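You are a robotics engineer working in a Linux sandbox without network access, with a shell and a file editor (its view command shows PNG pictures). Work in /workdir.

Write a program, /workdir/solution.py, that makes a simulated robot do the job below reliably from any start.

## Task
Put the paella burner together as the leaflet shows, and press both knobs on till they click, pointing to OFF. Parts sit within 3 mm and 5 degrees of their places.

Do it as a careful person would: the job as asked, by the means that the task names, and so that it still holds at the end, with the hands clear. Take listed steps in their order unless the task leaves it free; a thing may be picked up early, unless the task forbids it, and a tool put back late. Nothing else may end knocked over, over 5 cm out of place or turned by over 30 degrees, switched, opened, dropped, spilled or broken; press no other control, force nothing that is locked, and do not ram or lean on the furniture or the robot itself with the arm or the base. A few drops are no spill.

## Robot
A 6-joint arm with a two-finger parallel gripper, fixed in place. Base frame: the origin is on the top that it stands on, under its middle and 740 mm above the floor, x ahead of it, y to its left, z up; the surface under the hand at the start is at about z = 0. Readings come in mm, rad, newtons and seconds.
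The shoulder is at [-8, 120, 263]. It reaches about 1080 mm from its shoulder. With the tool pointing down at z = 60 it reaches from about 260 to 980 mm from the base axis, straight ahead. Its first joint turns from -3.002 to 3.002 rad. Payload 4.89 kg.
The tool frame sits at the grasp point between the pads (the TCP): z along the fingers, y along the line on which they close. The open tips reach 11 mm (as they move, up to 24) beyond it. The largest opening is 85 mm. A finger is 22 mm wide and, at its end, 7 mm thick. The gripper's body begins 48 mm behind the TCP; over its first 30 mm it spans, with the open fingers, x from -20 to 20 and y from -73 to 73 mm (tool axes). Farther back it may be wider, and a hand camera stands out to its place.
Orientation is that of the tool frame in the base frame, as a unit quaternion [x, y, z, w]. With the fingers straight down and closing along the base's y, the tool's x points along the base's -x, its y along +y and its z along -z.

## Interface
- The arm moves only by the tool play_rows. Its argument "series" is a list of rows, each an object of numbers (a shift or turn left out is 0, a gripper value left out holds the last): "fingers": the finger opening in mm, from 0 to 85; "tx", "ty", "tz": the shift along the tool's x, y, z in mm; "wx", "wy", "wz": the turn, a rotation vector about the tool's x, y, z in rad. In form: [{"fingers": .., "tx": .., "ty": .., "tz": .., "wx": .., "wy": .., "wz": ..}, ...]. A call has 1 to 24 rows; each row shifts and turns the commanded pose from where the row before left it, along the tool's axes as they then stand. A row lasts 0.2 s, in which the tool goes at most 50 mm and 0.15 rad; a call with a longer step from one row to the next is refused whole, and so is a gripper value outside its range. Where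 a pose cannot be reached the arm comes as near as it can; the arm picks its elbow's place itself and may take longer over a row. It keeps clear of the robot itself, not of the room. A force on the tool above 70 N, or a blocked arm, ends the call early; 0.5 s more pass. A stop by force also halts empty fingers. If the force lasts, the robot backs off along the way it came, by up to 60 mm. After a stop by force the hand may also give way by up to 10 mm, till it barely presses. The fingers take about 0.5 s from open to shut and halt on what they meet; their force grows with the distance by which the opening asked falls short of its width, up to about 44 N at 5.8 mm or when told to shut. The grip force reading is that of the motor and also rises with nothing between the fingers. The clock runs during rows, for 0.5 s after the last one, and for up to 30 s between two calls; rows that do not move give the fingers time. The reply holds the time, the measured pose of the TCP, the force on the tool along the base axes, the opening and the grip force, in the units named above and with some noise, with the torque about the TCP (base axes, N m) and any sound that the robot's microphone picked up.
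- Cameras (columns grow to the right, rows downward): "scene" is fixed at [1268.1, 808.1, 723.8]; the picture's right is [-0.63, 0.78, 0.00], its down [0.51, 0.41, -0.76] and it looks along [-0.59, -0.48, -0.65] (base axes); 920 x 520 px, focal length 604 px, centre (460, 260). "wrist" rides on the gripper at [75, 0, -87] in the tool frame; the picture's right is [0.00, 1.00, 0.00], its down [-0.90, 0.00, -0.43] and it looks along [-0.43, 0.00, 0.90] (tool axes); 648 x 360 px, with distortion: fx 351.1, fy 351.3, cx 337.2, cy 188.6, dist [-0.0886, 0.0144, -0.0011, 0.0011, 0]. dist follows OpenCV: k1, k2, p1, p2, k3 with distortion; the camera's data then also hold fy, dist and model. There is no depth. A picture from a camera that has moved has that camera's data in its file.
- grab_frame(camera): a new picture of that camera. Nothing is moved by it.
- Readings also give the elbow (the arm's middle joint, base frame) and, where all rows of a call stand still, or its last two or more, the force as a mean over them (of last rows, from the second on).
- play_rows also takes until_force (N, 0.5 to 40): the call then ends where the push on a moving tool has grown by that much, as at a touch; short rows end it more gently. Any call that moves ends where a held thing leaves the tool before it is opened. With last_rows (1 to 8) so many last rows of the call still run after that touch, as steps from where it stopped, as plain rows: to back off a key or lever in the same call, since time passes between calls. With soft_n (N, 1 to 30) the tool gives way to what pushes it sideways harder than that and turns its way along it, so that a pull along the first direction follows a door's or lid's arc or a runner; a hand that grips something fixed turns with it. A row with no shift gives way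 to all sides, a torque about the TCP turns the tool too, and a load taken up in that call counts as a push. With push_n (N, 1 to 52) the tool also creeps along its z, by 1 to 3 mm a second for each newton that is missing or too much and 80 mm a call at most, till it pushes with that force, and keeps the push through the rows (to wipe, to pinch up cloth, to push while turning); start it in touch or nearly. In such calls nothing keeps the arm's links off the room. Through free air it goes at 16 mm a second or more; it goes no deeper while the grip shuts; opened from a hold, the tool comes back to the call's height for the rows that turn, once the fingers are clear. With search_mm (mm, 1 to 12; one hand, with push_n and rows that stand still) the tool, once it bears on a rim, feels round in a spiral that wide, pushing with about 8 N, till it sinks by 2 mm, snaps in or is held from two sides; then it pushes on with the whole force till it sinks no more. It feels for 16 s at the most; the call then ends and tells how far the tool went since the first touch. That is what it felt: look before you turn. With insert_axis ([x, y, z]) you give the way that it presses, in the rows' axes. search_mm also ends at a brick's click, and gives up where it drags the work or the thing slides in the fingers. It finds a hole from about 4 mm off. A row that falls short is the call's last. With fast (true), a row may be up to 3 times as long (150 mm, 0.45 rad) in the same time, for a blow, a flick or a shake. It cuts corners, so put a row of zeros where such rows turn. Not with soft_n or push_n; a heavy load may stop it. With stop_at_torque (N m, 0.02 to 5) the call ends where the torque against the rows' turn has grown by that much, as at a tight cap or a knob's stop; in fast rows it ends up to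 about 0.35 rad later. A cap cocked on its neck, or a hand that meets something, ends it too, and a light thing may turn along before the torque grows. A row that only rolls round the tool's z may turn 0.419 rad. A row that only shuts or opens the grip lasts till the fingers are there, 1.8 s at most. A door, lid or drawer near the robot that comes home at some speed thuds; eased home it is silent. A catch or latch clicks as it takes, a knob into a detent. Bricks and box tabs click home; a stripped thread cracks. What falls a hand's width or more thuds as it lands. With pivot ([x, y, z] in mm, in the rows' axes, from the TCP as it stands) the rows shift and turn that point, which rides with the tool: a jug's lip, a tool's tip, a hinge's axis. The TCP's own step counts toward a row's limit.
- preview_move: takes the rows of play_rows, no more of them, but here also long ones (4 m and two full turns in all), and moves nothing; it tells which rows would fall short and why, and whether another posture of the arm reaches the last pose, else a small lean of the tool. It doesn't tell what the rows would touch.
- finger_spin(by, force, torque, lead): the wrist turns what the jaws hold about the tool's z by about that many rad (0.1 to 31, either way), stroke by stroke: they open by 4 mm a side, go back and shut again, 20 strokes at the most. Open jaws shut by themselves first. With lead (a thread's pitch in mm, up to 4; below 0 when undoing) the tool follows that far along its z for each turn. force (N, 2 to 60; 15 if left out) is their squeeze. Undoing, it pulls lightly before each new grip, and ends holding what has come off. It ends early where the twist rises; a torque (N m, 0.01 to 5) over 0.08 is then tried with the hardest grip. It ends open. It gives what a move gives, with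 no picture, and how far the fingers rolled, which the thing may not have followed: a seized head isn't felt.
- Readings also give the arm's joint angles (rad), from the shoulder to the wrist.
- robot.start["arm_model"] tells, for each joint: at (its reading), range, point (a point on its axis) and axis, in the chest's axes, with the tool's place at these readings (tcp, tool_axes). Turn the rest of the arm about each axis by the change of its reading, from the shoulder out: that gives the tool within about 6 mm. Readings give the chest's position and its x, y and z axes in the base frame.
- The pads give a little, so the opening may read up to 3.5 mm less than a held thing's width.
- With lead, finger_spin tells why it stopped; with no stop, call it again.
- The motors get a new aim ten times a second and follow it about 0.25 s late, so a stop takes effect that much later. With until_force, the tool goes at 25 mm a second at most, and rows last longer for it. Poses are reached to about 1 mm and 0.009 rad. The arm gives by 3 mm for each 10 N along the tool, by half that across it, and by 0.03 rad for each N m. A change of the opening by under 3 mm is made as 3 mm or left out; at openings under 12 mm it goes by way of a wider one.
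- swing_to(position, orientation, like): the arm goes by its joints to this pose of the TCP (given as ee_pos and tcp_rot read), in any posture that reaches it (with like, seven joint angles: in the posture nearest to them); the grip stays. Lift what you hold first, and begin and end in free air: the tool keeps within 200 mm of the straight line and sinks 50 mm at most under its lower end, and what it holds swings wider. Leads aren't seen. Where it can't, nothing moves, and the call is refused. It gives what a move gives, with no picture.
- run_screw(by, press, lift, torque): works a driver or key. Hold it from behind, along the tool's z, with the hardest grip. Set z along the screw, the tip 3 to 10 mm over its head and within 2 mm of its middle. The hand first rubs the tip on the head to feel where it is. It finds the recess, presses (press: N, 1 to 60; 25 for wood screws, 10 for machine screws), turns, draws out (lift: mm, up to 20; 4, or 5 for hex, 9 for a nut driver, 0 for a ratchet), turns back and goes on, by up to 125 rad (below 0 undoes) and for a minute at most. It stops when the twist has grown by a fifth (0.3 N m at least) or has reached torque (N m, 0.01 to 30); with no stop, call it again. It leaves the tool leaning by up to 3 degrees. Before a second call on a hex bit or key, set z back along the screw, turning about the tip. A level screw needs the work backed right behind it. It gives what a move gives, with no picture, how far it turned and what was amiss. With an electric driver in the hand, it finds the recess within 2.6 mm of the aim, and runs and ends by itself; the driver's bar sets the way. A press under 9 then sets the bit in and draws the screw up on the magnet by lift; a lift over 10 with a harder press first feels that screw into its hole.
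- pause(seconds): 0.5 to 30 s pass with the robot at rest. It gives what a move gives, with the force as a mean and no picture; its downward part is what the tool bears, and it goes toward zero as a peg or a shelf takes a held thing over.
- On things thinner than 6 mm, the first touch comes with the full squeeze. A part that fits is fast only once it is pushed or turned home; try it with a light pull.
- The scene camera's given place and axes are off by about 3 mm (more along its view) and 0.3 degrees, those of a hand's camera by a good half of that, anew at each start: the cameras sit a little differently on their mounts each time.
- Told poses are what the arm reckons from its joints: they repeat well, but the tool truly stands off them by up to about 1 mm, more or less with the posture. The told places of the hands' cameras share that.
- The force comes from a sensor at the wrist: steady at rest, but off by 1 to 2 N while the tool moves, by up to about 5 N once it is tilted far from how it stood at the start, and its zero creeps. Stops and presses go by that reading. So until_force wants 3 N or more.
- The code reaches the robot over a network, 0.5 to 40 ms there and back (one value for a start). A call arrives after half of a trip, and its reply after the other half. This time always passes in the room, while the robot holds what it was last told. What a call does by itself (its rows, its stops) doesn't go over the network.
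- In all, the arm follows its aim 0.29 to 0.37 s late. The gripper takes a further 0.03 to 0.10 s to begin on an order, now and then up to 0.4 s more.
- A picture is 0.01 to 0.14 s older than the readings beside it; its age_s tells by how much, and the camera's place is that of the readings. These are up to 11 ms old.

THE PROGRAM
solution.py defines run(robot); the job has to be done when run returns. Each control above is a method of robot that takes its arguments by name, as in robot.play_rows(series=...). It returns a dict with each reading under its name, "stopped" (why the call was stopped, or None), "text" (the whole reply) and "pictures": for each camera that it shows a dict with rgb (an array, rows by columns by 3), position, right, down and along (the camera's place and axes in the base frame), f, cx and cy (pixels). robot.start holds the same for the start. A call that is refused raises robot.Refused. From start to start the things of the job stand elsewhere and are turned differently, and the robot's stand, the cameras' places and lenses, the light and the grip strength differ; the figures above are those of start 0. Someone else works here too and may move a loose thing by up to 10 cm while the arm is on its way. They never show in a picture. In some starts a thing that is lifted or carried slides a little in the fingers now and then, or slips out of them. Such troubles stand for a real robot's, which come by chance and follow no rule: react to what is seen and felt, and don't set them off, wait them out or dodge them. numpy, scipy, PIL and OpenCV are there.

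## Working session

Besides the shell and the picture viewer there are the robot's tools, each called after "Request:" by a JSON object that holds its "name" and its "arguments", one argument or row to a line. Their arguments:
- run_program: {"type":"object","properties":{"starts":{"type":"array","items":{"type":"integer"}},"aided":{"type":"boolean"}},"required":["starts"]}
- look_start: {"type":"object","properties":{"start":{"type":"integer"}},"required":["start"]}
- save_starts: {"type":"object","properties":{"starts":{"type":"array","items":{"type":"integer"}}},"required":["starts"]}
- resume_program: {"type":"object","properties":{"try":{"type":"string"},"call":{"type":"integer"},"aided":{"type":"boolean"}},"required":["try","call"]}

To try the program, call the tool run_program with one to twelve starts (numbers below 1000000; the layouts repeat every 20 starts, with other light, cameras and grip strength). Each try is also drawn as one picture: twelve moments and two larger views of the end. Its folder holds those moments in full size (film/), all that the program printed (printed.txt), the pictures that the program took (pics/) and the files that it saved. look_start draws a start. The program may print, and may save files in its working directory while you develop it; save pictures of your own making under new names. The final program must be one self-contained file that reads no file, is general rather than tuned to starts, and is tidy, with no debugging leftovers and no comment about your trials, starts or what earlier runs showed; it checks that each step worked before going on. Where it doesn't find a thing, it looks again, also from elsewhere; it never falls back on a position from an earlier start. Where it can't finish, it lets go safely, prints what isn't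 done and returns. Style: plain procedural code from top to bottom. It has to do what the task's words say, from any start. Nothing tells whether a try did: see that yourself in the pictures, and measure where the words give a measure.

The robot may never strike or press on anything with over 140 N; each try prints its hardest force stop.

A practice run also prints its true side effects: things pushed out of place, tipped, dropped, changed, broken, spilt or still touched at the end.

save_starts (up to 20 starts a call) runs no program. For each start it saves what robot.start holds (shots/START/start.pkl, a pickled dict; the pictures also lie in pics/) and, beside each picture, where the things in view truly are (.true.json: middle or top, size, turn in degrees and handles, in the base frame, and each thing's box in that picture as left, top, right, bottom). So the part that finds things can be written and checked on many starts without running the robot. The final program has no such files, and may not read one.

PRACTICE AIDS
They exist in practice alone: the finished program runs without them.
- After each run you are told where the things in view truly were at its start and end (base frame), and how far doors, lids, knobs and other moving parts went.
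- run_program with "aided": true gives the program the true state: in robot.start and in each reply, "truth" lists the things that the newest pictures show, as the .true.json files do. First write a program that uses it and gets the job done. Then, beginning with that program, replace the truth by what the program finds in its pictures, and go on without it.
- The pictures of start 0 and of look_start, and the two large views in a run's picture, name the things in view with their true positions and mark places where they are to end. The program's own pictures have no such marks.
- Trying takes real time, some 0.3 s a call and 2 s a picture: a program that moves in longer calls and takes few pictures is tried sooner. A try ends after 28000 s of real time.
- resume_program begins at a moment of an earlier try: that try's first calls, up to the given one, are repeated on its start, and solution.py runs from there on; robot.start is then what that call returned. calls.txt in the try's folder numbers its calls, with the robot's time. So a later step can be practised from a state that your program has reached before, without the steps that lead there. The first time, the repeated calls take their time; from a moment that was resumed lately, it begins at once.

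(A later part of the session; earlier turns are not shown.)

```bash
cd /workdir && cat src/p3*.py
```

```text
# ---------------------------------------------------------------- clearance

ROOMY = 25.0
BULKY = ("leaflet", "wall", "stand", "rice box")


def solids_of(job, without=()):
    """The solids that may hide something on the table."""
    things = [t for t in job["things"] if t["kind"] != "wall" and not any(t is w for w in (*without, job["held"]))]
    return [s for thing in things for s in placed(SOLIDS[thing["kind"]], thing["T"])]


def obstacles(job, without=None):
    """Surface points of what stands on the table, sorted along x, with a wider margin for what is coarsely known."""
    things = [t for t in job["things"] if t is not without]
    fine, bulky = (np.vstack([apply(t["T"], SKIN[t["kind"]]) for t in things if (t["kind"] in BULKY) == big]) for big in (False, True))
    points = np.vstack([np.c_[fine, np.zeros(len(fine))], np.c_[bulky, np.full(len(bulky), 7.0)]])
    return {"points": points[points[:, 0].argsort()], "for arm": np.vstack([fine[::40], bulky[::3]]),
            "fine": cKDTree(fine), "bulky": cKDTree(bulky)}


def from_segment(points, a, b):
    offsets = points - a
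    offsets -= np.clip(offsets @ (b - a) / ((b - a) @ (b - a)), 0, 1)[:, None] * (b - a)
    return np.sqrt(np.einsum("ij,ij->i", offsets, offsets).min())


@lru_cache(maxsize=None)
def hand_solids(opening):
    return finger_solids(opening) + HAND_BODY


def clearance(room, T, opening, load=None):
    """The least gap left by hand, arm and load (points in the tool's axes) at a tool pose; negative if out of reach."""
    q = joints_for(T)
    if q is None:
        return -100.0
    hand, line = hand_solids(round(opening)), arm_at(q)[1]
    corners = apply(T, np.vstack([s["corners"] for s in hand]))
    gaps = [ROOMY, corners[:, 2].min() + 1, line[5:, 2].min() - 70]
    low, high = corners.min(0) - ROOMY, corners.max(0) + ROOMY
    near = room["points"][slice(*np.searchsorted(room["points"][:, 0], (low[0], high[0])))]
    near = near[(near[:, 1] > low[1]) & (near[:, 1] < high[1]) & (near[:, 2] > low[2])]
    if len(near):
        local = apply(inv(T), near[:, :3]).T
        gaps += [((s["planes"][:, :3] @ local + s["planes"][:, 3:]).max(0) - near[:, 3]).min() for s in hand]
    if load is not None:
        carried = apply(T, load)
        gaps += [room["fine"].query(carried, distance_upper_bound=ROOMY)[0].min() - 1,
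                 room["bulky"].query(carried, distance_upper_bound=ROOMY)[0].min() - 7, carried[:, 2].min() + 6]
        corners = np.vstack([corners, carried])
    if min(gaps) > 0:
        gaps += [from_segment(corners, line[k], line[k + 1]) - radius for k, radius in ((0, 85), (1, 75), (2, 70), (4, 58))]
        gaps += [from_segment(room["for arm"], line[k], line[k + 1]) - radius for k, radius in ((2, 66), (3, 82), (4, 62), (5, 68), (6, 64))]
    return min(gaps)


def straight(A, B, step=25.0):
    distance, angle = gap(A, B)
    count = int(max(distance / step, angle / (0.004 * step))) + 1
    return [blend(A, B, k / count) for k in range(1, count + 1)]


def ways_across(A, B):
    """Two ways on which the tool turns as it would by the joints: along the straight line, and along the joints' arc."""
    a, b = joints_for(A), joints_for(B)
    if a is None or b is None:
        return []
    count = int(max(np.abs(b - a).max() / 0.12, gap(A, B)[0] / 30)) + 1
    shares = np.arange(1, count + 1) / count
    arc = [arm_at(a + (b - a) * share)[0] for share in shares]
    line = [pose(blend(A, B, share)[:3, 3], P[:3, :3]) for share, P in zip(shares, arc)]
    joints = [a] + [joints_for(P) for P in line]
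    return [line, arc] if all(q is not None for q in joints) and np.abs(np.diff(joints, axis=0)).max() < 0.3 else [arc]


def way_up(room, T, height, opening, load):
    """Poses from T up to a height: straight up or, from under an overhang, with a step aside."""
    top = max(height - T[2, 3], 0)
    needed = min(clearance(room, T, opening, load) - 1, 6)
    for aside in np.vstack([np.zeros(3), circle(30, 8), circle(60, 8)]):
        low = pose(aside + Z * min(top, 12)) @ T
        way = straight(T, low, 12) + straight(low, pose(aside + Z * top) @ T, 15)
        if all(clearance(room, P, opening, load) >= needed for P in way):
            return way
        if load is None or joints_for(raised(T, top)) is None:
            return None
    return None


def plan_way(room, start, goal, opening, load=None, hub=None):
    """Free poses from start to goal, over the lowest height that leaves room; failing that, by way of the hub."""
    lower = min(start[2, 3], goal[2, 3])
    for height in [max(lower, 125)] + [h for h in (150, 175, 210, 260, 320, 380, 440) if h > lower]:
        up, down = way_up(room, start, height, opening, load), way_up(room, goal, height, opening, load)
        for across in ways_across(up[-1], down[-1]) if up and down else []:
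            needed = min(clearance(room, up[-1], opening, load) - 1, clearance(room, down[-1], opening, load) - 1, 18)
            if all(clearance(room, P, opening, load) >= max(needed, 3) for P in across):
                return [up, across, down[-2::-1] + [goal]]
    if hub is not None:
        first, second = plan_way(room, start, hub, opening, load), plan_way(room, hub, goal, opening, load)
        return first and second and first + second
    return None


# ---------------------------------------------------------------- moving

def note(job, reply):
    """Take in the readings of a reply. A held part goes along with the tool, unless the fingers have lost it."""
    job["tool"] = pose(reply["ee_pos"], Rotation.from_quat(reply["tcp_rot"]).as_matrix())
    job["joints"] = np.delete(reply["joint angles"], 2)
    job["opening"] = reply["grip_width"]
    job["snaps"] += "snap" in str(reply.get("heard"))
    if reply.get("heard") or reply.get("stopped"): debug("      ~", reply["time"], reply.get("heard"), str(reply.get("stopped"))[:70], reply["wrist_force"])
    job["time"] = reply["time"]  # debug
    part = job["held"]
    if part is not None:
        part["T"] = job["tool"] @ part["in hand"]
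        if job["opening"] < 4 or "left the tool" in str(reply.get("stopped")):
            job["held"] = None
    return reply


def rest(job, seconds=0.5):
    """Wait, and return the mean force on the tool."""
    return np.array(note(job, job["robot"].pause(seconds=seconds))["mean force"])


def paced(poses, pace):
    """Resample a path into rows of at most pace mm that start and end gently."""
    lengths = [max(d / pace, a / min(0.0045 * pace, 0.14), 1e-6) for d, a in map(gap, poses, poses[1:])]
    ends = np.r_[0, np.cumsum(lengths)]
    count = int(ends[-1]) + 1
    speeds = np.r_[0.35, 0.7, np.ones(count - 2), 0.65, 0.3] if count > 2 else np.array([0.4, 1, 0.6] if count > 1 else [1.0])
    reached = np.cumsum(speeds) / speeds.sum() * ends[-1]
    legs = np.minimum(np.searchsorted(ends, reached), len(lengths)) - 1
    return [blend(poses[k], poses[k + 1], (s - ends[k]) / lengths[k]) for k, s in zip(legs, reached)]


def play(job, rows, **options):
    """Play some rows. The aim, from which the next rows start, is the measured pose after a stop."""
    stopped = note(job, job["robot"].play_rows(series=rows, **options))["stopped"]
    if stopped:
        job["aim"] = job["tool"]
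    return stopped


def follow(job, legs, pace=45.0, **options):
    """Move along some lists of poses. Returns whether the move ran to its end."""
    poses = [job["aim"]]
    for leg in legs:
        if max(gap(poses[-1], P)[0] + 100 * gap(poses[-1], P)[1] for P in leg) > 0.05:
            poses += paced([poses[-1]] + leg, pace)
    steps = [inv(A) @ B for A, B in zip(poses, poses[1:])]
    rows = [dict(zip(("tx", "ty", "tz", "wx", "wy", "wz"), map(float, np.r_[S[:3, 3], rotvec(S)]))) for S in steps]
    for first in range(0, len(rows), 24):
        job["aim"] = poses[min(first + 24, len(rows))]
        if play(job, rows[first:first + 24], **options):
            return False
        if gap(job["aim"], job["tool"])[0] > 30:
            debug("      ~ fell short", job["aim"], job["tool"])
            rest(job)
            job["aim"] = job["tool"]
            return False
    return True


def glide(job, goal, pace=20.0, **options):
    return follow(job, [[goal]], pace, **options)


def set_fingers(job, opening):
    play(job, [{"fingers": float(opening)}])
    rest(job)


def load_of(job):
    held = job["held"]
    return None if held is None else apply(held["in hand"], SKIN[held["kind"]][::3])


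def travel(job, goal):
    """Go to a pose through free air. Returns whether the hand got there."""
    load = load_of(job)
    way = plan_way(obstacles(job, job["held"]), job["aim"], goal, job["opening"], load, job["hub"])
    if way is None: debug("      ~ no way", job["aim"], goal)
    return way is not None and follow(job, way, 45 if load is None else 32)


# ---------------------------------------------------------------- looking

def look(job):
    """A picture from the hand's camera, taken at rest. The aim is drawn towards where the tool has settled."""
    rest(job)
    distance, angle = gap(job["aim"], job["tool"])
    job["aim"] = blend(job["aim"], job["tool"], np.clip(max(distance / 2, angle / 0.02), 0.35, 1))
    picture = job["robot"].grab_frame(camera="wrist")["pictures"]["wrist"]
    view = make_view(picture, placed(finger_solids(job["opening"], 1.2), job["tool"]) + arm_solids(job["joints"])[:4])
    return dict(view, T=view["T"] @ job["mount"])


def look_from_afar(job):
    picture = job["robot"].grab_frame(camera="scene")["pictures"]["scene"]
    view = make_view(picture, placed(hand_solids(round(job["opening"])), job["tool"]) + arm_solids(job["joints"]))
    return dict(view, T=view["T"] @ job["scene mount"])


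def vantage(target, distance, bearing, slant):
    """The tool pose that shows a target above the fingers, along a line that is slant off the vertical."""
    axes = turn(Z * bearing) @ turn(-Y * (slant - 17 * DEG)) @ np.diag([-1.0, 1, -1])
    return pose(target - axes @ apply(CAMERA, distance * unit(np.array([0, -0.15, 1]))), axes)


def look_at(job, target, distance, slant, earlier=(), bearings=()):
    """Picture a target from about this distance and slant, from another side than in the earlier views."""
    room, options = obstacles(job, job["held"]), []
    for stretch in (1, 1.25, 1.6, 0.8):
        for lean in (0, -12, 12, 24, -24):
            for way in every(20):
                T = vantage(target, distance * stretch, way, slant + lean * DEG)
                q = joints_for(T)
                if q is not None and T[2, 3] > 100:
                    sight = unit(apply(T, CAMERA[:3, 3]) - target)
                    alike = sum(max(0, 0.55 - norm(sight - unit(v["T"][:3, 3] - target))) for v in earlier)
                    off = min((abs(wrap(way - bearing)) for bearing in bearings), default=0)
                    options.append((3 * abs(stretch - 1) + abs(lean) / 20 + 6 * alike + 1.5 * off + 0.2 * norm(q - job["joints"]), T))
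    tries = 0
    for _, T in sorted(options, key=lambda o: o[0]):
        if tries < 6 and clearance(room, T, job["opening"], load_of(job)) > 18:
            if travel(job, T):
                if job["held"] is None and job["opening"] < 75 and clearance(room, T, 85) > 8:
                    set_fingers(job, 85)
                return [look(job)]
            tries += 1
    return []
```

```bash
cd /workdir && cat src/p4*.py
```

```text
# ---------------------------------------------------------------- what things look like

def frame_template():
    spokes = [turn(Z * k * 120 * DEG).T for k in range(3)]
    return (marks("dark", 0.45, np.vstack([grid(range(15, 140, 15), [0], [48]) @ s for s in spokes]))
            + marks("dark", 0.15, np.vstack([grid([150], [0], (24, 72)) @ s for s in spokes]))
            + marks("dark", -0.15, np.vstack([grid(range(40, 140, 20), (-28, 28), [48]) @ s for s in spokes[1:]]))
            + marks("white", 0.25, grid((184, 212, 240), (-47, -15, 15, 47), [66])))


def leaflet_template():
    face = np.vstack([grid(range(-200, 201, 40), [3], [6]), [(x, 0.537 * z, z) for x in (-202, 202) for z in (30, 60, 120, 180, 240)]])
    return (marks("white", 0.5, face) + marks("wood", 0.3, grid(range(-200, 201, 40), [-10], [0]))
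            + marks("wood", 0.2, grid((-222, 222), (-6, 2), [0])))


def holder_template():
    edges = np.vstack([grid([-50], range(-60, 61, 10), [30]), grid(range(-40, 41, 10), (-68, 68), [30]), grid((42, 50), range(-60, 61, 20), [54])])
    return (marks("dark", 0.25, grid((-33, -27), (-48, -42, -3, 3, 42, 48), [30]))
            + marks("dark", -0.1, grid((-43, -30, -17), (-60, -22, 22, 60), [30]))
            + marks("wood", 0.1, grid((0, 25), (-60, -22, 22, 60), [30])) + marks("edge", 0.3, edges)
            + marks("dim", 0.15, border(48, 66, 12, 12)) + marks("dim", -0.1, border(66, 84, 0, 12)))


def ring_template(name, T):
    radius = RADIUS[name]
    beside = np.vstack([circle(radius - 17, 12), circle(radius + 17, 12)])
    return marks("red", 0.6, apply(T, circle(radius, 24) + 30 * Z)) + marks("red", -0.4, apply(T, beside + 30 * Z))


def dark_template(kind, T, core, white=()):
    """A black part in pose T: dark at its core, and not dark a little way outside its plan."""
    core, body = apply(T, core), apply(T, SKIN[kind])
    outside = (core[:, None] + np.vstack([circle(r, 8) for r in (10, 15, 20)])).reshape(-1, 3)
    away = cKDTree(body[:, :2]).query(outside[:, :2])[0]
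    outside = outside[(away > 5) & (away < 11)]
    outside = outside[np.unique(np.round(outside[:, :2] / 11), axis=0, return_index=True)[1]]
    spot = 0.2 if len(white) else 0
    return (marks("dark", 0.55 - spot / 2, core) + marks("dark", spot / 2 - 0.45, outside)
            + (marks("white", spot, apply(T, white)) if spot else []))


def support_template(T):
    core = np.vstack([grid([0], [0], (-18, -9)), grid((-3, 3), (-3, 3), (4, 16, 29)), grid(range(14, 50, 10), [0], (22, 30)),
                      grid(range(53, 84, 7), [0], [30])])
    return dark_template("support", T, core)


def knob_template(T):
    core = np.vstack([circle(11, 8)[1:] + 5 * Z, grid((-9, -3), [0], [20])])
    return dark_template("knob", T, core, [(4, -1, 24), (4, 1, 24), (8, 0, 24)] if T[2, 2] > 0.9 else ())


# The ways in which a part may rest, each with its template. The first three need nothing but the table.
ON_SIDE = [pose((0, 0, 8), turn(Y * 2.9 * DEG) @ turn(X * side * 90 * DEG)) for side in (1, -1)]
RESTS = {"support": ON_SIDE + [pose((0, 0, 22.8), turn(Y * 32 * DEG)), pose((0, 0, 30)), pose((0, 0, -18)), pose((0, 0, 34), turn(X * np.pi))],
         "knob": [np.eye(4)] + [pose((0, 0, 16.3), turn(Y * side * 92.9 * DEG)) for side in (1, -1)]
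         + [pose((0, 0, 16.9), turn(X * side * 118.6 * DEG)) for side in (1, -1)] + [pose((0, 0, 24), turn(X * np.pi))],
         "small ring": [np.eye(4)], "large ring": [np.eye(4)]}
TEMPLATES = {"support": [support_template(T) for T in RESTS["support"]], "knob": [knob_template(T) for T in RESTS["knob"]],
             "frame": [frame_template()], "leaflet": [leaflet_template()], "holder": [holder_template()],
             "small ring": [ring_template("small ring", np.eye(4))], "large ring": [ring_template("large ring", np.eye(4))],
             "table": [marks("wood", 0.6, np.vstack([border(635, 335, 0, 50), border(400, 150, 0, 100)]))
                       + marks("wood", -0.4, border(670, 370, 0, 50))],
             "rice box": [marks("white", 0.3, grid((-35, 0, 35), (-15, 15), (72, 150))) + marks("wood", 0.15, grid((-40, 0, 40), [-50], [0]))
                          + marks("red", 0.25, grid(range(-40, 41, 20), [-32], [12])) + marks("wood", 0.1, grid((-75, 75), [-30], [0]))
                          + marks("wood", -0.2, grid((-35, 0, 35), (-15, 15), [12]))]}


# ---------------------------------------------------------------- finding things

def middle_of(thing):
    return apply(thing["T"], SKIN[thing["kind"]].mean(0))


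def things_of(job, kind):
    return [thing for thing in job["things"] if thing["kind"] == kind]


def seat_pose(job, kind, seat):
    return job["frame"]["T"] @ SEATS[kind][seat]


def free_seats(job, kind):
    return [seat for seat in range(len(SEATS[kind])) if all(t.get("seat") != seat for t in things_of(job, kind))]


def peg_offsets(part, target):
    """How far each of a part's pegs is from its place, in the target's axes."""
    return apply(inv(target) @ part["T"], PEGS[part["kind"]]) - PEGS[part["kind"]]


def seat_of(job, part):
    """The seat that a part has entered with all its pegs, or None."""
    kind = part["kind"]
    for seat in range(len(SEATS[kind])):
        target = seat_pose(job, kind, seat)
        offsets, angles = peg_offsets(part, target), rotvec(inv(target) @ part["T"])
        if (norm(offsets[:, :2], axis=1).max() < 2.5 and -3 < offsets[:, 2].max() < DEPTH[kind] - 2.5
                and abs(angles[2]) < 4 * DEG and norm(angles[:2]) < 7 * DEG):
            return seat
    return None


def seen_values(views, maps, points, solids):
    """The sum of the maps' values at some points over all views that show them, and the number of those views."""
    total, count = np.zeros(len(points)), np.zeros(len(points))
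    for view, image in zip(views, maps):
        seen = in_sight(view, points, solids)
        total, count = total + seen * sample(image, project(view, points)[None])[0], count + seen
    return total, count


def flame_hole_turn(name, T, views, others):
    """The small turn that lays a ring's flame holes on those in the views, and how clearly they show."""
    holes, angles = FLAME_HOLES[name], every(0.25)
    scene, darkness, total, count = placed(SOLIDS[name], T) + others, [], 0, 0
    for view in views:
        red = cv2.GaussianBlur(view["rgb"][..., 0].astype(np.float32), (0, 0), 0.6)
        darkness.append(1 - red / np.maximum(cv2.morphologyEx(red, cv2.MORPH_CLOSE, np.ones((11, 11))), 1))
    for side in (-1, 1):
        row = circle(RADIUS[name] + side * 4.3, len(angles)) + 38.6 * Z
        values, seen = seen_values(views, darkness, apply(T, row), scene)
        values -= seen * values.sum() / max(seen.sum(), 1)
        total, count = total - side * (values * np.exp(1j * holes * angles)).sum(), count + seen.sum()
    return np.angle(total) / holes, abs(total) / max(count, 200)


def spigot_turn(name, T, views, others):
    """Of the turns that keep the flame holes in place, the one that shows brass at the spigot, and its lead over the next."""
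    turns = every(360 / FLAME_HOLES[name])[:FLAME_HOLES[name]]
    spigot = np.vstack([circle(8, 12) + (*SPIGOT[name], z) for z in (3, 7, 11, 15)])
    tube, brass, scores = placed(SOLIDS[name][:-3], T) + others, [], []
    for view in views:
        level = np.log(cv2.GaussianBlur(view["rgb"].astype(np.float32), (0, 0), 0.7) + 8)
        yellow = level[..., 1] - level[..., 2]
        brass.append(ramp(yellow - np.median(yellow[colour_maps(view)["wood"] > 0]), 0.3, 0.8).astype(np.float32))
    values, seen = seen_values(views, brass, np.vstack([apply(T @ flat_pose(0, 0, 0, a), spigot) for a in turns]), tube)
    scores = values.reshape(len(turns), -1).sum(1) / (seen.reshape(len(turns), -1).sum(1) + 8)
    return turns[scores.argmax()], np.diff(np.sort(scores)[-2:])[0]


def colour_share(kind, T, views, others):
    """How much of a part's visible surface has the part's colour."""
    maps = [colour_maps(view)["red" if kind in RADIUS else "dark"] for view in views]
    points = apply(T, SKIN[kind][::max(len(SKIN[kind]) // 400, 1)])
    values, seen = seen_values(views, maps, points, placed(SOLIDS[kind], T) + others)
    return 0.5 + 0.5 * values.sum() / (seen.sum() + 5)


def candidates(kind, views, area, others, count, guesses=()):
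    """Fitted (quality, pose) of the parts of a kind in an area, the best first, none inside another."""
    cell = np.clip(min(view["T"][2, 3] for view in views) / 170, 1.5, 3)
    yaws = every({"support": 5, "knob": 15}.get(kind, 360))
    found = search(views, TEMPLATES[kind], area, cell, yaws, others, count + 1, 25)
    guesses = list(guesses) + [T @ RESTS[kind][n] for score, n, T in found[:6 * count] if score > 0.45]
    best = []
    for quality, T in sorted((refine(kind, T, views, others, reaches=(8, 6, 4, 3, 2, 1.5)) for T in guesses), key=lambda f: -f[0]):
        body = cKDTree(apply(T, SKIN[kind])[:, :2])
        if all((body.query(apply(B, SKIN[kind][::9])[:, :2])[0] < 2).mean() < 0.3 for _, B in best):
            best.append((quality, T))
    return best


def table_area(job, margin=0):
    return apply(job["table"], border(650 + margin, 350 + margin, 0, 10))


def move_frame(job, T):
    """The parts that sit on the frame go along with it."""
    change = T @ inv(job["frame"]["T"])
    for thing in job["things"]:
        if thing is job["frame"] or "seat" in thing:
            thing["T"] = change @ thing["T"]


def track_frame(job, views, slack=1.5):
    """Correct the frame's pose from some views. Returns whether they show it about where it was."""
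    frame, held = job["frame"], job["held"]
    others = solids_of(job, [frame]) + (placed(SOLIDS[held["kind"]], held["T"]) if held else [])
    T, share, _ = fit("frame", frame["T"], views, others, np.array([slack, slack, 0.03, 2e-4, 2e-4, slack / 200]), reaches=(8, 6, 4, 3, 2, 1.5))
    debug("    frame", share, inv(frame["T"]) @ T)
    if share > 0.5:
        move_frame(job, T)
    return share > 0.5


def find_frame(job, views, area):
    others = solids_of(job, [t for t in job["things"] if t["kind"] not in BULKY])
    T = raised(search(views, TEMPLATES["frame"], area, 4, every(2), others)[0][2], job["frame"]["T"][2, 3])
    T, share, _ = fit("frame", T, views, others, ON_TABLE, reaches=(8, 6, 4, 3, 2, 1.5))
    debug("  find frame", share, T)
    if share > 0.3:
        move_frame(job, T)
    return share > 0.3


def locate_frame(job):
    """Find the frame near where it was or, failing that, anywhere on the table."""
    frame = job["frame"]
    views = look_at(job, apply(frame["T"], (60, 0, 50)), 480, 8 * DEG)
    return bool(views and find_frame(job, views, around(frame["T"][:3, 3], 150))) or find_frame(job, sweep(job), table_area(job))


def measure_frame(job):
    """Locate the frame and measure it from close by. Returns the views, or none if they don't show it."""
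    views = []
    if locate_frame(job):
        for x, distance, slant in ((170, 250, 25), (30, 340, 25)):
            views += look_at(job, apply(job["frame"]["T"], (x, 0, 60)), distance, slant * DEG, views)
    return views if views and track_frame(job, views, 6) else []


def find_rice_box(job, views):
    job["things"] = [t for t in job["things"] if t["kind"] != "rice box"]
    score, _, T = search(views, TEMPLATES["rice box"], table_area(job, -40), 6, every(10), solids_of(job))[0]
    debug("  rice", score, T)
    if score > 0.6:
        job["things"].append({"kind": "rice box", "T": T})


def find_furniture(job):
    """The table, the wall, the leaflet, the rice box and the frame, roughly, from the fixed camera."""
    views, stand = [look_from_afar(job)], SOLIDS["stand"]
    table = search(views, TEMPLATES["table"], around(np.zeros(2), 800), 12, every(2, 180))[0][2]
    leaflet = search(views, TEMPLATES["leaflet"], apply(table, border(400, 230, 0, 10)), 6, every(2), stand)[0][2]
    job["table"] = table if leaflet[:3, 1] @ table[:3, 1] > 0 else table @ flat_pose(0, 0, 0, np.pi)
    job["frame"] = {"kind": "frame", "T": search(views, TEMPLATES["frame"], table_area(job), 5, every(3), stand)[0][2]}
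    job["things"] = [{"kind": "stand", "T": np.eye(4)}, {"kind": "leaflet", "T": leaflet},
                     {"kind": "wall", "T": job["table"]}, job["frame"]]
    find_rice_box(job, views)


def sweep(job):
    """Pictures from high above: along the table and, with the camera turned, back again. Each sweep has other stops."""
    toward = np.sign(apply(inv(job["table"]), job["tool"][:3, 3])[0]) or 1
    shift, slant = (((0, 0), 8), ((-70, -90), 20), ((50, 70), 0))[job["sweeps"] % 3]
    job["sweeps"] += 1
    views = []
    for x, y, across in [(x, -90, 0) for x in range(480, -481, -240)] + [(x, -170, 90) for x in (-330, 0, 330)]:
        bearing = heading(job["table"][:3, 0]) + across * DEG
        target = apply(job["table"], (toward * x + shift[0], y + shift[1], 0))
        views += look_at(job, target, 520, slant * DEG, bearings=(bearing, bearing + np.pi))
    return views


def calibrate(job):
    """Find how the hand's camera truly sits, from views all round the frame. Returns whether they agree."""
    frame, views = job["frame"], []
    for k, (x, distance, slant) in enumerate(((170, 200, 15), (20, 260, 40), (170, 210, 38), (20, 260, 15), (100, 300, 5), (100, 230, 30))):
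        views += look_at(job, apply(frame["T"], (x, 0, 50)), distance, slant * DEG, bearings=[heading(frame["T"][:3, 3]) + (k - 2.5) * 60 * DEG])
    T, share, mount = fit("frame", frame["T"], views, solids_of(job, [frame]), np.array([8, 8, 4, 0.003, 0.003, 0.1]),
                          reaches=(12, 8, 6, 4, 3, 2, 1.5, 1.5), calibrate=True)
    debug("calibrate", len(views), share, T, mount)
    if share < 0.7 or len(views) < 4:
        return False
    move_frame(job, T)
    job["mount"] = job["mount"] @ mount
    return True


def calibrated_afar(job):
    """A picture from the fixed camera, whose pose is corrected by the frame in it."""
    view = look_from_afar(job)
    _, share, mount = fit("frame", job["frame"]["T"], [view], solids_of(job, [job["frame"]]), np.full(6, 1e-4),
                          reaches=(8, 6, 4, 3, 2, 1.5), calibrate=True)
    debug("    scene", share, mount)
    if share > 0.7:
        job["scene mount"], view["T"] = job["scene mount"] @ mount, view["T"] @ mount
    return view


def find_loose_things(job, views):
    """List anew all that lies about on the table."""
    job["things"] = [t for t in job["things"] if t["kind"] in BULKY + ("frame",) or "seat" in t]
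    leaflet = things_of(job, "leaflet")[0]
    leaflet["T"] = search(views, TEMPLATES["leaflet"], around(leaflet["T"][:3, 3], 110), 3, every(1), SOLIDS["stand"])[0][2]
    find_rice_box(job, views + [calibrated_afar(job)])
    for kind in ("large ring", "small ring", "knob", "support"):
        seats = [seat_pose(job, kind, seat) for seat in free_seats(job, kind)]
        found = candidates(kind, views, table_area(job, 25), solids_of(job), len(seats), seats) if seats else []
        for quality, T in found[:len(seats) + 1]: debug("  found", kind, quality, T)
        job["things"] += [{"kind": kind, "T": T, "setbacks": 0, "presses": 0} for quality, T in found[:len(seats)] if quality > 0.3]
    score, _, T = search(views, TEMPLATES["holder"], table_area(job), 3, every(4), solids_of(job))[0]
    debug("  holder", score, T)
    if score > 0.2:
        job["things"].append({"kind": "holder", "T": fit("holder", T, views, solids_of(job), ON_TABLE)[0]})


def refine(kind, T, views, others, sigma=LOOSE, axes=None, reaches=(6, 4, 3, 2, 1.5)):
    """The quality of a part's fit and its fitted pose. A ring's turn comes from its flame holes."""
    if kind in RADIUS and axes is None:
        sigma = np.r_[sigma[:5], 1e-4]
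    fitted, share, _ = fit(kind, T, views, others, sigma, axes, reaches)
    if kind in RADIUS:
        fine, clearness = flame_hole_turn(kind, fitted, views, others)
        fitted = fitted @ flat_pose(0, 0, 0, fine if clearness > 0.008 else 0)
    return share * colour_share(kind, fitted, views, others), fitted


def locate(job, part, views, reach):
    """Update a part's pose from close views. Returns whether it is clearly there."""
    others = solids_of(job, [part])
    found = [refine(part["kind"], part["T"], views, others)]
    if found[0][0] < 0.7:
        found = candidates(part["kind"], views, around(middle_of(part), reach), others, 1, [found[0][1]])
    debug("  locate", part["kind"], len(views), *found[0], [round(q, 2) for q, _ in found[1:]])
    if found[0][0] > 0.45:
        part["T"] = found[0][1]
    return found[0][0] > 0.45


def inspect(job, part):
    """Look at a part closely from two or more sides. Returns the views if its pose is now well known, else none."""
    kind = part["kind"]
    distance = {"large ring": 330, "small ring": 230}.get(kind, 200)
    for height, reach in ((distance + 40, 160), (480, 320)):
        views = look_at(job, middle_of(part), height, 12 * DEG)
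        if views and locate(job, part, views, reach):
            break
    else:
        return []
    for _ in range(4):
        views += look_at(job, middle_of(part), distance, 38 * DEG, views)
        if len(views) < 2 or not locate(job, part, views, 90):
            return []
        if kind not in RADIUS or seat_of(job, part) is not None:
            return views
        others = solids_of(job, [part])
        clearness = flame_hole_turn(kind, part["T"], views, others)[1]
        coarse, lead = spigot_turn(kind, part["T"], views, others)
        part["T"] = part["T"] @ flat_pose(0, 0, 0, coarse)
        debug("  ring turn", clearness, lead, part["T"])
        if clearness > 0.008 and lead > 0.15:
            return views
    return []
```

```bash
cd /workdir && cat src/p5*.py src/p6*.py
```

```text
# ---------------------------------------------------------------- grips

def grips_at(tip, closing, pointing, width, cost, inserts=True):
    """The two grips whose fingertips end at a point of a part; T is the tool's pose in the part's axes."""
    return [{"T": pose(tip - fingertip(width) * pointing, np.c_[np.cross(y, pointing), y, pointing]),
             "width": width, "cost": cost, "inserts": inserts} for y in (closing, -closing)]


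def ring_grips(name):
    """A round tube turns between the pads, so they take in a leg as well; only the light ring can do without."""
    grips = []
    for leg, cost in zip(PEGS[name], (0, 2, 2)):
        for lean in np.array([0, 14, -14, 28, -28]) * DEG:
            for height, extra in ((8, 0), (13, 3)):
                grips += grips_at(leg + height * Z, unit(leg), -turn(unit(leg) * lean) @ Z, 18, cost + extra + 4 * abs(lean))
    for out in circle(1, 12) if name == "small ring" else []:
        for along, across in ((0, 0), (25, 0), (-25, 0), (0, 20), (0, -20), (0, 40), (0, -40)):
            lean = turn(out * along * DEG) @ turn(np.cross(Z, out) * across * DEG)
            grips += grips_at(RADIUS[name] * out + 30 * Z - 13 * lean @ Z, lean @ out, -lean @ Z, 18, 4 + abs(along + across) / 20, False)
    return grips


def knob_grips():
    grips = []
    for lean in np.arange(-165, 181, 15) * DEG:
        for closing, width, cost in ((Y, 12.4, 0), (X, 31, 2)):
            pointing = -turn(closing * lean) @ Z
            if abs(lean) < 50 * DEG:
                grips += grips_at(Z * (7.5 + 11 * abs(np.sin(lean))), closing, pointing, width, cost + 3 * abs(lean))
            else:
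                grips += grips_at(Z * 18 + 5 * pointing, closing, pointing, width, cost + 3, False)
                grips += grips_at(Z * 5 + 6 * pointing, closing, pointing, 32, 6, False)
    return grips


def support_grips():
    grips = []
    for lean in np.arange(-60, 61, 15) * DEG:
        pointing = -turn(Y * lean) @ Z
        for height, cost in ((21, 0), (33, 2)):
            grips += grips_at(np.array([2, 0, height]) + 12 * pointing, Y, pointing, 16, cost + abs(lean))
    for lean in np.array([-150, -120, -90, 90, 120, 150, 180]) * DEG:
        pointing = -turn(Y * lean) @ Z
        grips += grips_at(np.array([0, 0, 17]) + 8 * pointing, Y, pointing, 16, 3, False)
    for up in (Y, -Y):
        for lean in np.arange(-40, 61, 10) * DEG:
            # Along the arm, on the head: the fingers pass just under the arm and end just over the table.
            pointing, across = -np.cos(lean) * up - np.sin(lean) * Z, np.cos(lean) * Z - np.sin(lean) * up
            offset = 18.2 * np.cos(lean) - 4 * abs(np.sin(lean)) - 12.5
            depth = (6 - offset * np.sin(lean) - 11 * abs(np.sin(lean))) / np.cos(lean)
            grips += grips_at(offset * across + depth * pointing, X, pointing, 16, 2 + 2 * abs(lean - 40 * DEG), lean > 25 * DEG)
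        for lean in np.array([0, 20, -20, 40, -40]) * DEG:
            pointing, rise = -np.cos(lean) * up + np.sin(lean) * X, 11 * abs(np.sin(lean))
            grips += grips_at(np.array([30, 0, 26.1]) + (rise - 4.5) * up, Z, pointing, 15.8, 2 + 2 * abs(lean), False)
            grips += grips_at(np.array([8 * np.sin(lean), 0, 5]) + (rise - 6) * up, Z, pointing, 58, 4 + 2 * abs(lean), False)
    return grips


def passes_part(kind, grip):
    """Whether the open hand stays off the part itself."""
    local = apply(inv(grip["T"]), SKIN[kind])
    return all((local @ s["planes"][:, :3].T + s["planes"][:, 3]).max(1).min() > 0.8 for s in hand_solids(round(grip["width"]) + 8))


GRIPS = {"small ring": ring_grips("small ring"), "large ring": ring_grips("large ring"), "support": support_grips(), "knob": knob_grips()}
GRIPS = {kind: [g for g in grips if passes_part(kind, g)] for kind, grips in GRIPS.items()}
STAND_OFF = 55.0


# ---------------------------------------------------------------- planning a move

def access(room, kind, T, grip):
    """Cost and opening for a grip on a part at T, or None. The hand comes and goes along its fingers, and rises shut."""
    tool = T @ grip["T"]
    if tool[2, 2] > -0.4 or any(clearance(room, raised(tool, up), grip["width"]) < 1.2 for up in (0, DEPTH[kind] + 8)):
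        return None
    best = None
    for spare, cost in ((16, 0), (8, 0.7)):
        opening = grip["width"] + spare
        near, *further = (clearance(room, tool @ pose(-Z * back), opening) for back in (0, 14, 32, STAND_OFF))
        cost += 3 / max(near, 1) + 8 / max(further[-1], 1) + 2 * (1 + tool[2, 2]) + 3 * max(0.7 - joints_for(tool)[2], 0)
        if min(near, *further) >= 1.2 and further[-1] > 5 and (best is None or cost < best["cost"]):
            best = {"cost": cost, "opening": opening, "short": 0}
    return best


def seating(room, kind, target, grip):
    """As access, for setting a part into a seat; where the fingers need the room, it is let go a little short."""
    if grip["inserts"] and clearance(room, raised(target, DEPTH[kind] + 35) @ grip["T"], grip["width"]) > 6:
        for short in {"knob": [0], "support": [0, 7, 9, 11, 13]}.get(kind, [0, 4.5, 5.5]):
            way = access(room, kind, raised(target, short), grip)
            if way:
                return dict(way, cost=way["cost"] + short / 5, short=short)
    return None


def stopovers(job, part, room):
    """For each of some free spots on the table, the best first: the poses in which a part can lie there, with their costs."""
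    kind, here = part["kind"], middle_of(part)
    centre = SKIN[kind].mean(0)
    radius = norm(SKIN[kind] - centre, axis=1).max()
    spots = np.vstack([apply(job["table"], grid(range(-600, 601, 30), range(-300, 301, 30), [12])), (*here[:2], 12)])
    edge = ((650, 350) - np.abs(apply(inv(job["table"]), spots)[:, :2])).min(1) - 30
    free = np.min([cKDTree(room["points"][room["points"][:, 2] < 130, :2]).query(spots[:, :2])[0], edge], 0) - radius
    costs = norm(spots - here, axis=1) / 250 + np.abs(norm(spots, axis=1) - 560) / 150 + 40 / np.clip(free, 1, 70)
    for _ in range(6):
        k = costs.argmin()
        if free[k] > 12 and np.isfinite(costs[k]):
            poses = [flat_pose(0, 0, job["frame"]["T"][2, 3], yaw) @ rest for rest in RESTS[kind][:3] for yaw in every(30)]
            yield [(pose((spots[k] - apply(T, centre)) * (1, 1, 0)) @ T, costs[k] + 3 * (0.5 < T[2, 2] < 0.9)) for T in poses]
        costs[norm(spots - spots[k], axis=1) < 80] = np.inf


def first_feasible(job, part, room, moves):
    """The cheapest of some moves for which there is a way from the part to its target."""
    for move in sorted(moves, key=lambda m: m["cost"])[:6]:
        grip, kind = move["grip"], part["kind"]
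        start, goal = raised(part["T"], DEPTH[kind] + 8) @ grip["T"], raised(move["target"], DEPTH[kind] + 35) @ grip["T"]
        if plan_way(room, start, goal, grip["width"], apply(inv(grip["T"]), SKIN[kind][::3]), job["hub"]):
            return move
    return None


def plan_move(job, part):
    """The next move of a part: to a seat or, where no one grip will do for that, to a better pose on the table."""
    kind, room, takes, ends, moves = part["kind"], obstacles(job, part), [], [], []
    for grip in GRIPS[kind]:
        taking = access(room, kind, part["T"], grip)
        cost = grip["cost"] + 2 * sum(grip is g for g in job["failed grips"])
        takes += [{"grip": grip, "taking": taking, "cost": cost + taking["cost"]}] if taking else []
    for seat in free_seats(job, kind):
        for take in takes:
            leaving = seating(room, kind, seat_pose(job, kind, seat), take["grip"])
            if leaving:
                moves.append(dict(take, seat=seat, target=seat_pose(job, kind, seat), leaving=leaving, cost=take["cost"] + leaving["cost"]))
    direct = first_feasible(job, part, room, moves)
    if direct or not takes:
        return direct
    for grip in GRIPS[kind]:
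        ways = [seating(room, kind, seat_pose(job, kind, seat), grip) for seat in free_seats(job, kind)]
        ends += [(grip, grip["cost"] + min(way["cost"] for way in ways if way))] if any(ways) else []
    for poses in stopovers(job, part, room):
        moves = []
        for T, cost in poses:
            onward = min((rest + way["cost"] for grip, rest in ends for way in [access(room, kind, T, grip)] if way), default=None)
            for take in sorted(takes, key=lambda t: t["cost"])[:12] if onward else []:
                leaving = access(room, kind, T, take["grip"])
                if leaving:
                    moves.append(dict(take, seat=None, target=T, leaving=leaving, cost=take["cost"] + leaving["cost"] + cost + onward))
        move = first_feasible(job, part, room, moves)
        if move:
            return move
    return None
# ---------------------------------------------------------------- handling a part

SLIPS = ([np.eye(4)] + [pose(shift) for shift in (5 * X, -5 * X, 5 * Z, 10 * Z, -4 * Z)]
         + [pose(rotation=turn(Y * angle * DEG)) for angle in (10, -10, 22, -22)])
SAGS = [pose(rotation=turn(axis * angle * DEG)) for axis, angle in ((X, 8), (X, -8), (X, 18), (X, -18), (Z, 6), (Z, -6))]


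def leave(job, opening):
    """Open the fingers and draw the hand back along them."""
    job["held"] = None
    set_fingers(job, opening)
    start = job["aim"]
    glide(job, start @ pose(-Z * 12), 5)
    glide(job, start @ pose(-Z * STAND_OFF))


def see_in_hand(job, part, views):
    """Measure how the held part sits in the fingers. Returns whether it was seen."""
    kind, expected, others = part["kind"], part["T"], solids_of(job)
    pads = job["tool"] @ pose(Z * (fingertip(job["opening"]) - (20 if kind in RADIUS else 10)))
    if kind in RADIUS:
        firm, loose, reaches = np.array([1, 0.5, 1, 0.1, 0.1, 0.1]), np.array([3, 1, 3, 0.1, 0.1, 0.1]), (24, 16, 12, 8, 6, 4, 3, 2, 1.5)
    else:
        firm, loose, reaches = np.array([1, 0.3, 0.1, 0.002, 0.01, 0.004]), np.array([3, 0.3, 3, 0.004, 0.1, 0.006]), (12, 8, 6, 4, 3, 2, 1.5)
    quality, T = refine(kind, expected, views, others, firm, pads, reaches)
    debug("    in hand", quality, inv(pads) @ T @ inv(expected) @ pads, job["opening"])
    for slip in SLIPS + (SAGS if kind in RADIUS else []):
        if quality < 0.7:
            slipped = refine(kind, pads @ slip @ inv(pads) @ expected, views, others, loose, pads, reaches)
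            quality, T = slipped if slipped[0] > quality + 0.08 else (quality, T)
            if T is slipped[1]: debug("    slipped", quality, inv(pads) @ T @ inv(expected) @ pads)
    if quality > 0.35:
        part["T"], part["in hand"] = T, inv(job["tool"]) @ T
    return quality > 0.35


def take(job, part, move):
    """Grip a part and lift it. Returns whether it is held."""
    grip, kind, opening = move["grip"], part["kind"], move["taking"]["opening"]
    set_fingers(job, opening)
    if not travel(job, part["T"] @ grip["T"] @ pose(-Z * STAND_OFF)):
        return False
    quality, T = refine(kind, part["T"], [look(job)], solids_of(job, [part]), np.repeat([0.1, 0.001], 3))
    debug("  before grip", quality, inv(part["T"]) @ T)
    if quality < 0.3:
        return False
    goal = T @ grip["T"]
    if glide(job, goal @ pose(-Z * 10), 5, until_force=8) and glide(job, goal, 2, until_force=8):
        rest(job)
        error = inv(job["tool"]) @ goal
        set_fingers(job, 0)
        debug("  gripped", error, job["opening"], job["robot"].pause(seconds=0.5)["finger_force"])
        if -5.5 < job["opening"] - grip["width"] < 2.5:
            # The pads square the part up, except within their own plane.
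            part["in hand"] = pose(error[:3, 3] * (1, 0, 1), turn(Y * rotvec(error)[1])) @ inv(grip["T"])
            job["held"] = part
    if job["held"] is None:
        job["failed grips"].append(grip)
        leave(job, opening)
        return False
    glide(job, raised(job["aim"], DEPTH[kind] + 8), 4)
    way = job["held"] and way_up(obstacles(job, part), job["aim"], 110, job["opening"], load_of(job))
    if way and follow(job, [way], 15):
        see_in_hand(job, part, [look(job)] + ([look_from_afar(job)] if kind in RADIUS else []))
    return job["held"] is not None


def hold_at(job, part, target, height, pace, force=10):
    """Bring the held part to a height over a target. Returns whether it met nothing on the way."""
    return glide(job, raised(target, height) @ inv(part["in hand"]), pace, until_force=force) and job["held"] is part


def lay_down(job, part, target, opening):
    """Lower the held part onto the table and let it go. Returns whether it got there."""
    if not travel(job, raised(target, 45) @ inv(part["in hand"])):
        return False
    see_in_hand(job, part, [look(job)] + ([look_from_afar(job)] if part["kind"] in RADIUS else []))
    if hold_at(job, part, target, 8, 5):
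        hold_at(job, part, target, -5, 1.2, 7)
    debug("  laid", inv(target) @ part["T"])
    if job["held"] is None or peg_offsets(part, target)[:, 2].min() > 12:
        return False
    leave(job, opening)
    return True


def set_aside(job, part):
    """Get rid of the held part: on a free spot or, if there is none, by lowering it where it is."""
    room, grip = obstacles(job, part), {"T": inv(part["in hand"]), "width": job["opening"] + 2}
    for poses in stopovers(job, part, room):
        ways = [(way["cost"] + cost + gap(T, part["T"])[1], way["opening"], T)
                for T, cost in poses for way in [access(room, part["kind"], T, grip)] if way]
        for _, opening, T in sorted(ways, key=lambda way: way[0])[:2]:
            if job["held"] is None or lay_down(job, part, T, opening):
                return
    if job["held"] is part:
        glide(job, raised(job["aim"], -job["aim"][2, 3]), 3, until_force=7)
        leave(job, job["opening"] + 16)


def line_up(job, part, seat):
    """Bring the held part just over its seat, by pictures that show both. Returns whether they did."""
    kind = part["kind"]
    for height in (DEPTH[kind] + 12, DEPTH[kind] + 5):
        views = [look(job)]
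        if job["held"] is None or not track_frame(job, views):
            return False
        seen = see_in_hand(job, part, views + ([calibrated_afar(job)] if kind in RADIUS else []))
        if not (seen and hold_at(job, part, seat_pose(job, kind, seat), height, 4)):
            return False
    return True


def insert(job, part, target, short):
    """Lower the held part into its seat, feeling for the hole if it lands on the rim. Returns whether it went in."""
    entered = DEPTH[part["kind"]] - 3.5
    hold_at(job, part, target, short - 0.5, 1.5)
    rest(job)
    debug("  lowered", inv(target) @ part["T"], peg_offsets(part, target)[:, 2], rest(job))
    if job["held"] is part and peg_offsets(part, target)[:, 2].mean() > entered:
        play(job, [{"tz": 0.0}], push_n=9, search_mm=4, insert_axis=(-job["tool"][2, :3]).tolist())
        debug("  felt", inv(target) @ part["T"], job["robot"].pause(seconds=0.5)["mean force"])
        job["aim"] = job["tool"]
    height = peg_offsets(part, target)[:, 2].mean()
    if job["held"] is part and short + 1 < height < entered:
        glide(job, raised(job["aim"], short - height), 1.5, until_force=16)
        debug("  further", inv(target) @ part["T"], rest(job))
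    return job["held"] is part and peg_offsets(part, target)[:, 2].mean() < entered


def press_till_click(job):
    """Push straight down, harder and harder, until a click is heard, and ease off again. Returns whether it was."""
    snaps, zero, start = job["snaps"], rest(job)[2], job["aim"]
    for depth in np.arange(2, 20, 1.3):
        glide(job, raised(start, -depth), 1.5)
        force = rest(job)[2] - zero
        debug("    press", depth, force, job["tool"][:3, 3] - start[:3, 3])
        if job["snaps"] > snaps or force > 38:
            break
    glide(job, raised(job["aim"], 0.3 * max(force, 0)), 2)
    return job["snaps"] > snaps


def put_in(job, part, seat, grip):
    """Carry the held part to a seat, set it in and let it go. Returns whether that worked."""
    kind = part["kind"]
    for _ in range(4):
        target = seat_pose(job, kind, seat)
        leaving = seating(obstacles(job, part), kind, target, grip)
        if not (leaving and travel(job, raised(target, DEPTH[kind] + 35) @ inv(part["in hand"]))):
            return False
        lined_up = line_up(job, part, seat)
        if lined_up and insert(job, part, seat_pose(job, kind, seat), leaving["short"]):
            if kind == "knob" and press_till_click(job):
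                job["clicked"].add(seat)
            leave(job, leaving["opening"])
            return True
        glide(job, raised(job["aim"], DEPTH[kind] + 15), 4)
        if job["held"] is None or not (lined_up or measure_frame(job)) or job["held"] is None:
            return False
    return False


def press_home(job, part, seat):
    """Push down with the shut fingertips on a part that is in its seat but not yet home."""
    kind, room = part["kind"], obstacles(job, part)
    offsets = peg_offsets(part, seat_pose(job, kind, seat))[:, 2]
    top = apply(part["T"], (*PEGS[kind][offsets.argmax(), :2], {"knob": 24, "support": 34}.get(kind, 39)))
    poses = [pose(top, turn(Z * yaw) @ turn(Y * (np.pi + lean * DEG))) @ pose(-Z * fingertip(0)) for lean in (0, 20) for yaw in every(30)]
    T = max(poses, key=lambda P: min(clearance(room, raised(P, up), 0) for up in (-offsets.max(), 30)) - 20 * P[2, 2] - gap(P, job["tool"])[1])
    set_fingers(job, 0)
    if travel(job, raised(T, 25)):
        glide(job, raised(T, -offsets.max() - 10), 1.5, until_force=15)
        debug("  pressed", job["tool"][:3, 3] - T[:3, 3])
        if kind == "knob" and (press_till_click(job) or part["presses"]):
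            job["clicked"].add(seat)
        glide(job, raised(T, 25), 8)
    part["presses"] += 1


# ---------------------------------------------------------------- the job

def is_home(job, part, seat):
    target = seat_pose(job, part["kind"], seat)
    return (peg_offsets(part, target)[:, 2].max() < 2 and gap(target, part["T"])[1] < 4 * DEG
            and (part["kind"] != "knob" or seat in job["clicked"]))


def advance(job, part):
    """Look at a part and do the next thing that it needs. Returns False if it is not to be seen."""
    views = inspect(job, part) or inspect(job, part)
    if not views:
        return False
    if part["T"][2, 3] > 45 and not track_frame(job, views):
        measure_frame(job)
    seat = seat_of(job, part)
    debug("  state", seat, [inv(seat_pose(job, part["kind"], s)) @ part["T"] for s in free_seats(job, part["kind"]) if gap(seat_pose(job, part["kind"], s), part["T"])[0] < 40])
    if seat is not None and is_home(job, part, seat):
        part["seat"] = seat
    elif seat is not None and part["presses"] < 2:
        press_home(job, part, seat)
    else:
        move, done = plan_move(job, part), False
        debug("  move", move and [move["seat"], move["cost"], move["grip"]["cost"], move["grip"]["width"], move["taking"]["opening"], move["leaving"]["opening"], move["leaving"]["short"], part["T"] @ move["grip"]["T"], move["target"]])
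        if move and take(job, part, move):
            part["presses"] = 0
            if move["seat"] is None:
                done = lay_down(job, part, move["target"], move["leaving"]["opening"])
            else:
                done = put_in(job, part, move["seat"], move["grip"])
        if job["held"] is part:
            set_aside(job, part)
        part["setbacks"] += not done
        job["last"] = part
    return True


def fit_all(job, kind):
    """Fill the seats of one kind. Returns whether all are filled."""
    for _ in range(6 + 6 * len(SEATS[kind])):
        if not free_seats(job, kind):
            break
        loose = [part for part in things_of(job, kind) if "seat" not in part]
        # The part just handled comes first, then those that are not upright, as they suit fewer seats.
        part = min(loose, key=lambda p: (p["setbacks"] - 1.5 * (p is job["last"]), p["T"][2, 2]), default=None)
        debug("==", kind, job["time"], part and part["T"])
        if part is None or not advance(job, part):
            measure_frame(job)
            find_loose_things(job, sweep(job))
    return not free_seats(job, kind)


def check_burner(job):
    """Look the whole burner over; a part that does not show in its place counts as loose again."""
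    views = measure_frame(job)
    for part in [thing for thing in job["things"] if "seat" in thing]:
        quality, part["T"] = refine(part["kind"], part["T"], views, solids_of(job, [part]), np.repeat([0.5, 0.01], 3))
        debug("check", part["kind"], quality, inv(seat_pose(job, part["kind"], part["seat"])) @ part["T"])
        if quality < 0.4 or seat_of(job, part) is None or not is_home(job, part, part["seat"]):
            del part["seat"]


def assemble(job):
    if not any(locate_frame(job) and calibrate(job) for _ in range(4)):
        return
    find_loose_things(job, sweep(job))
    if all(fit_all(job, kind) for kind in SEATS):
        check_burner(job)
        all(fit_all(job, kind) for kind in SEATS)


def run(robot):
    job = {"robot": robot, "held": None, "last": None, "mount": np.eye(4), "scene mount": np.eye(4),
           "failed grips": [], "clicked": set(), "snaps": 0, "sweeps": 0}
    note(job, robot.start)
    job["aim"] = job["hub"] = job["tool"]
    find_furniture(job)
    assemble(job)
    travel(job, job["hub"])
    missing = [f"{len(free_seats(job, kind))} {kind}(s)" for kind in SEATS if free_seats(job, kind)]
    print("Not fitted: " + ", ".join(missing) if missing else "The burner is assembled.")
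    debug("END", job["time"], missing, time.process_time())
```

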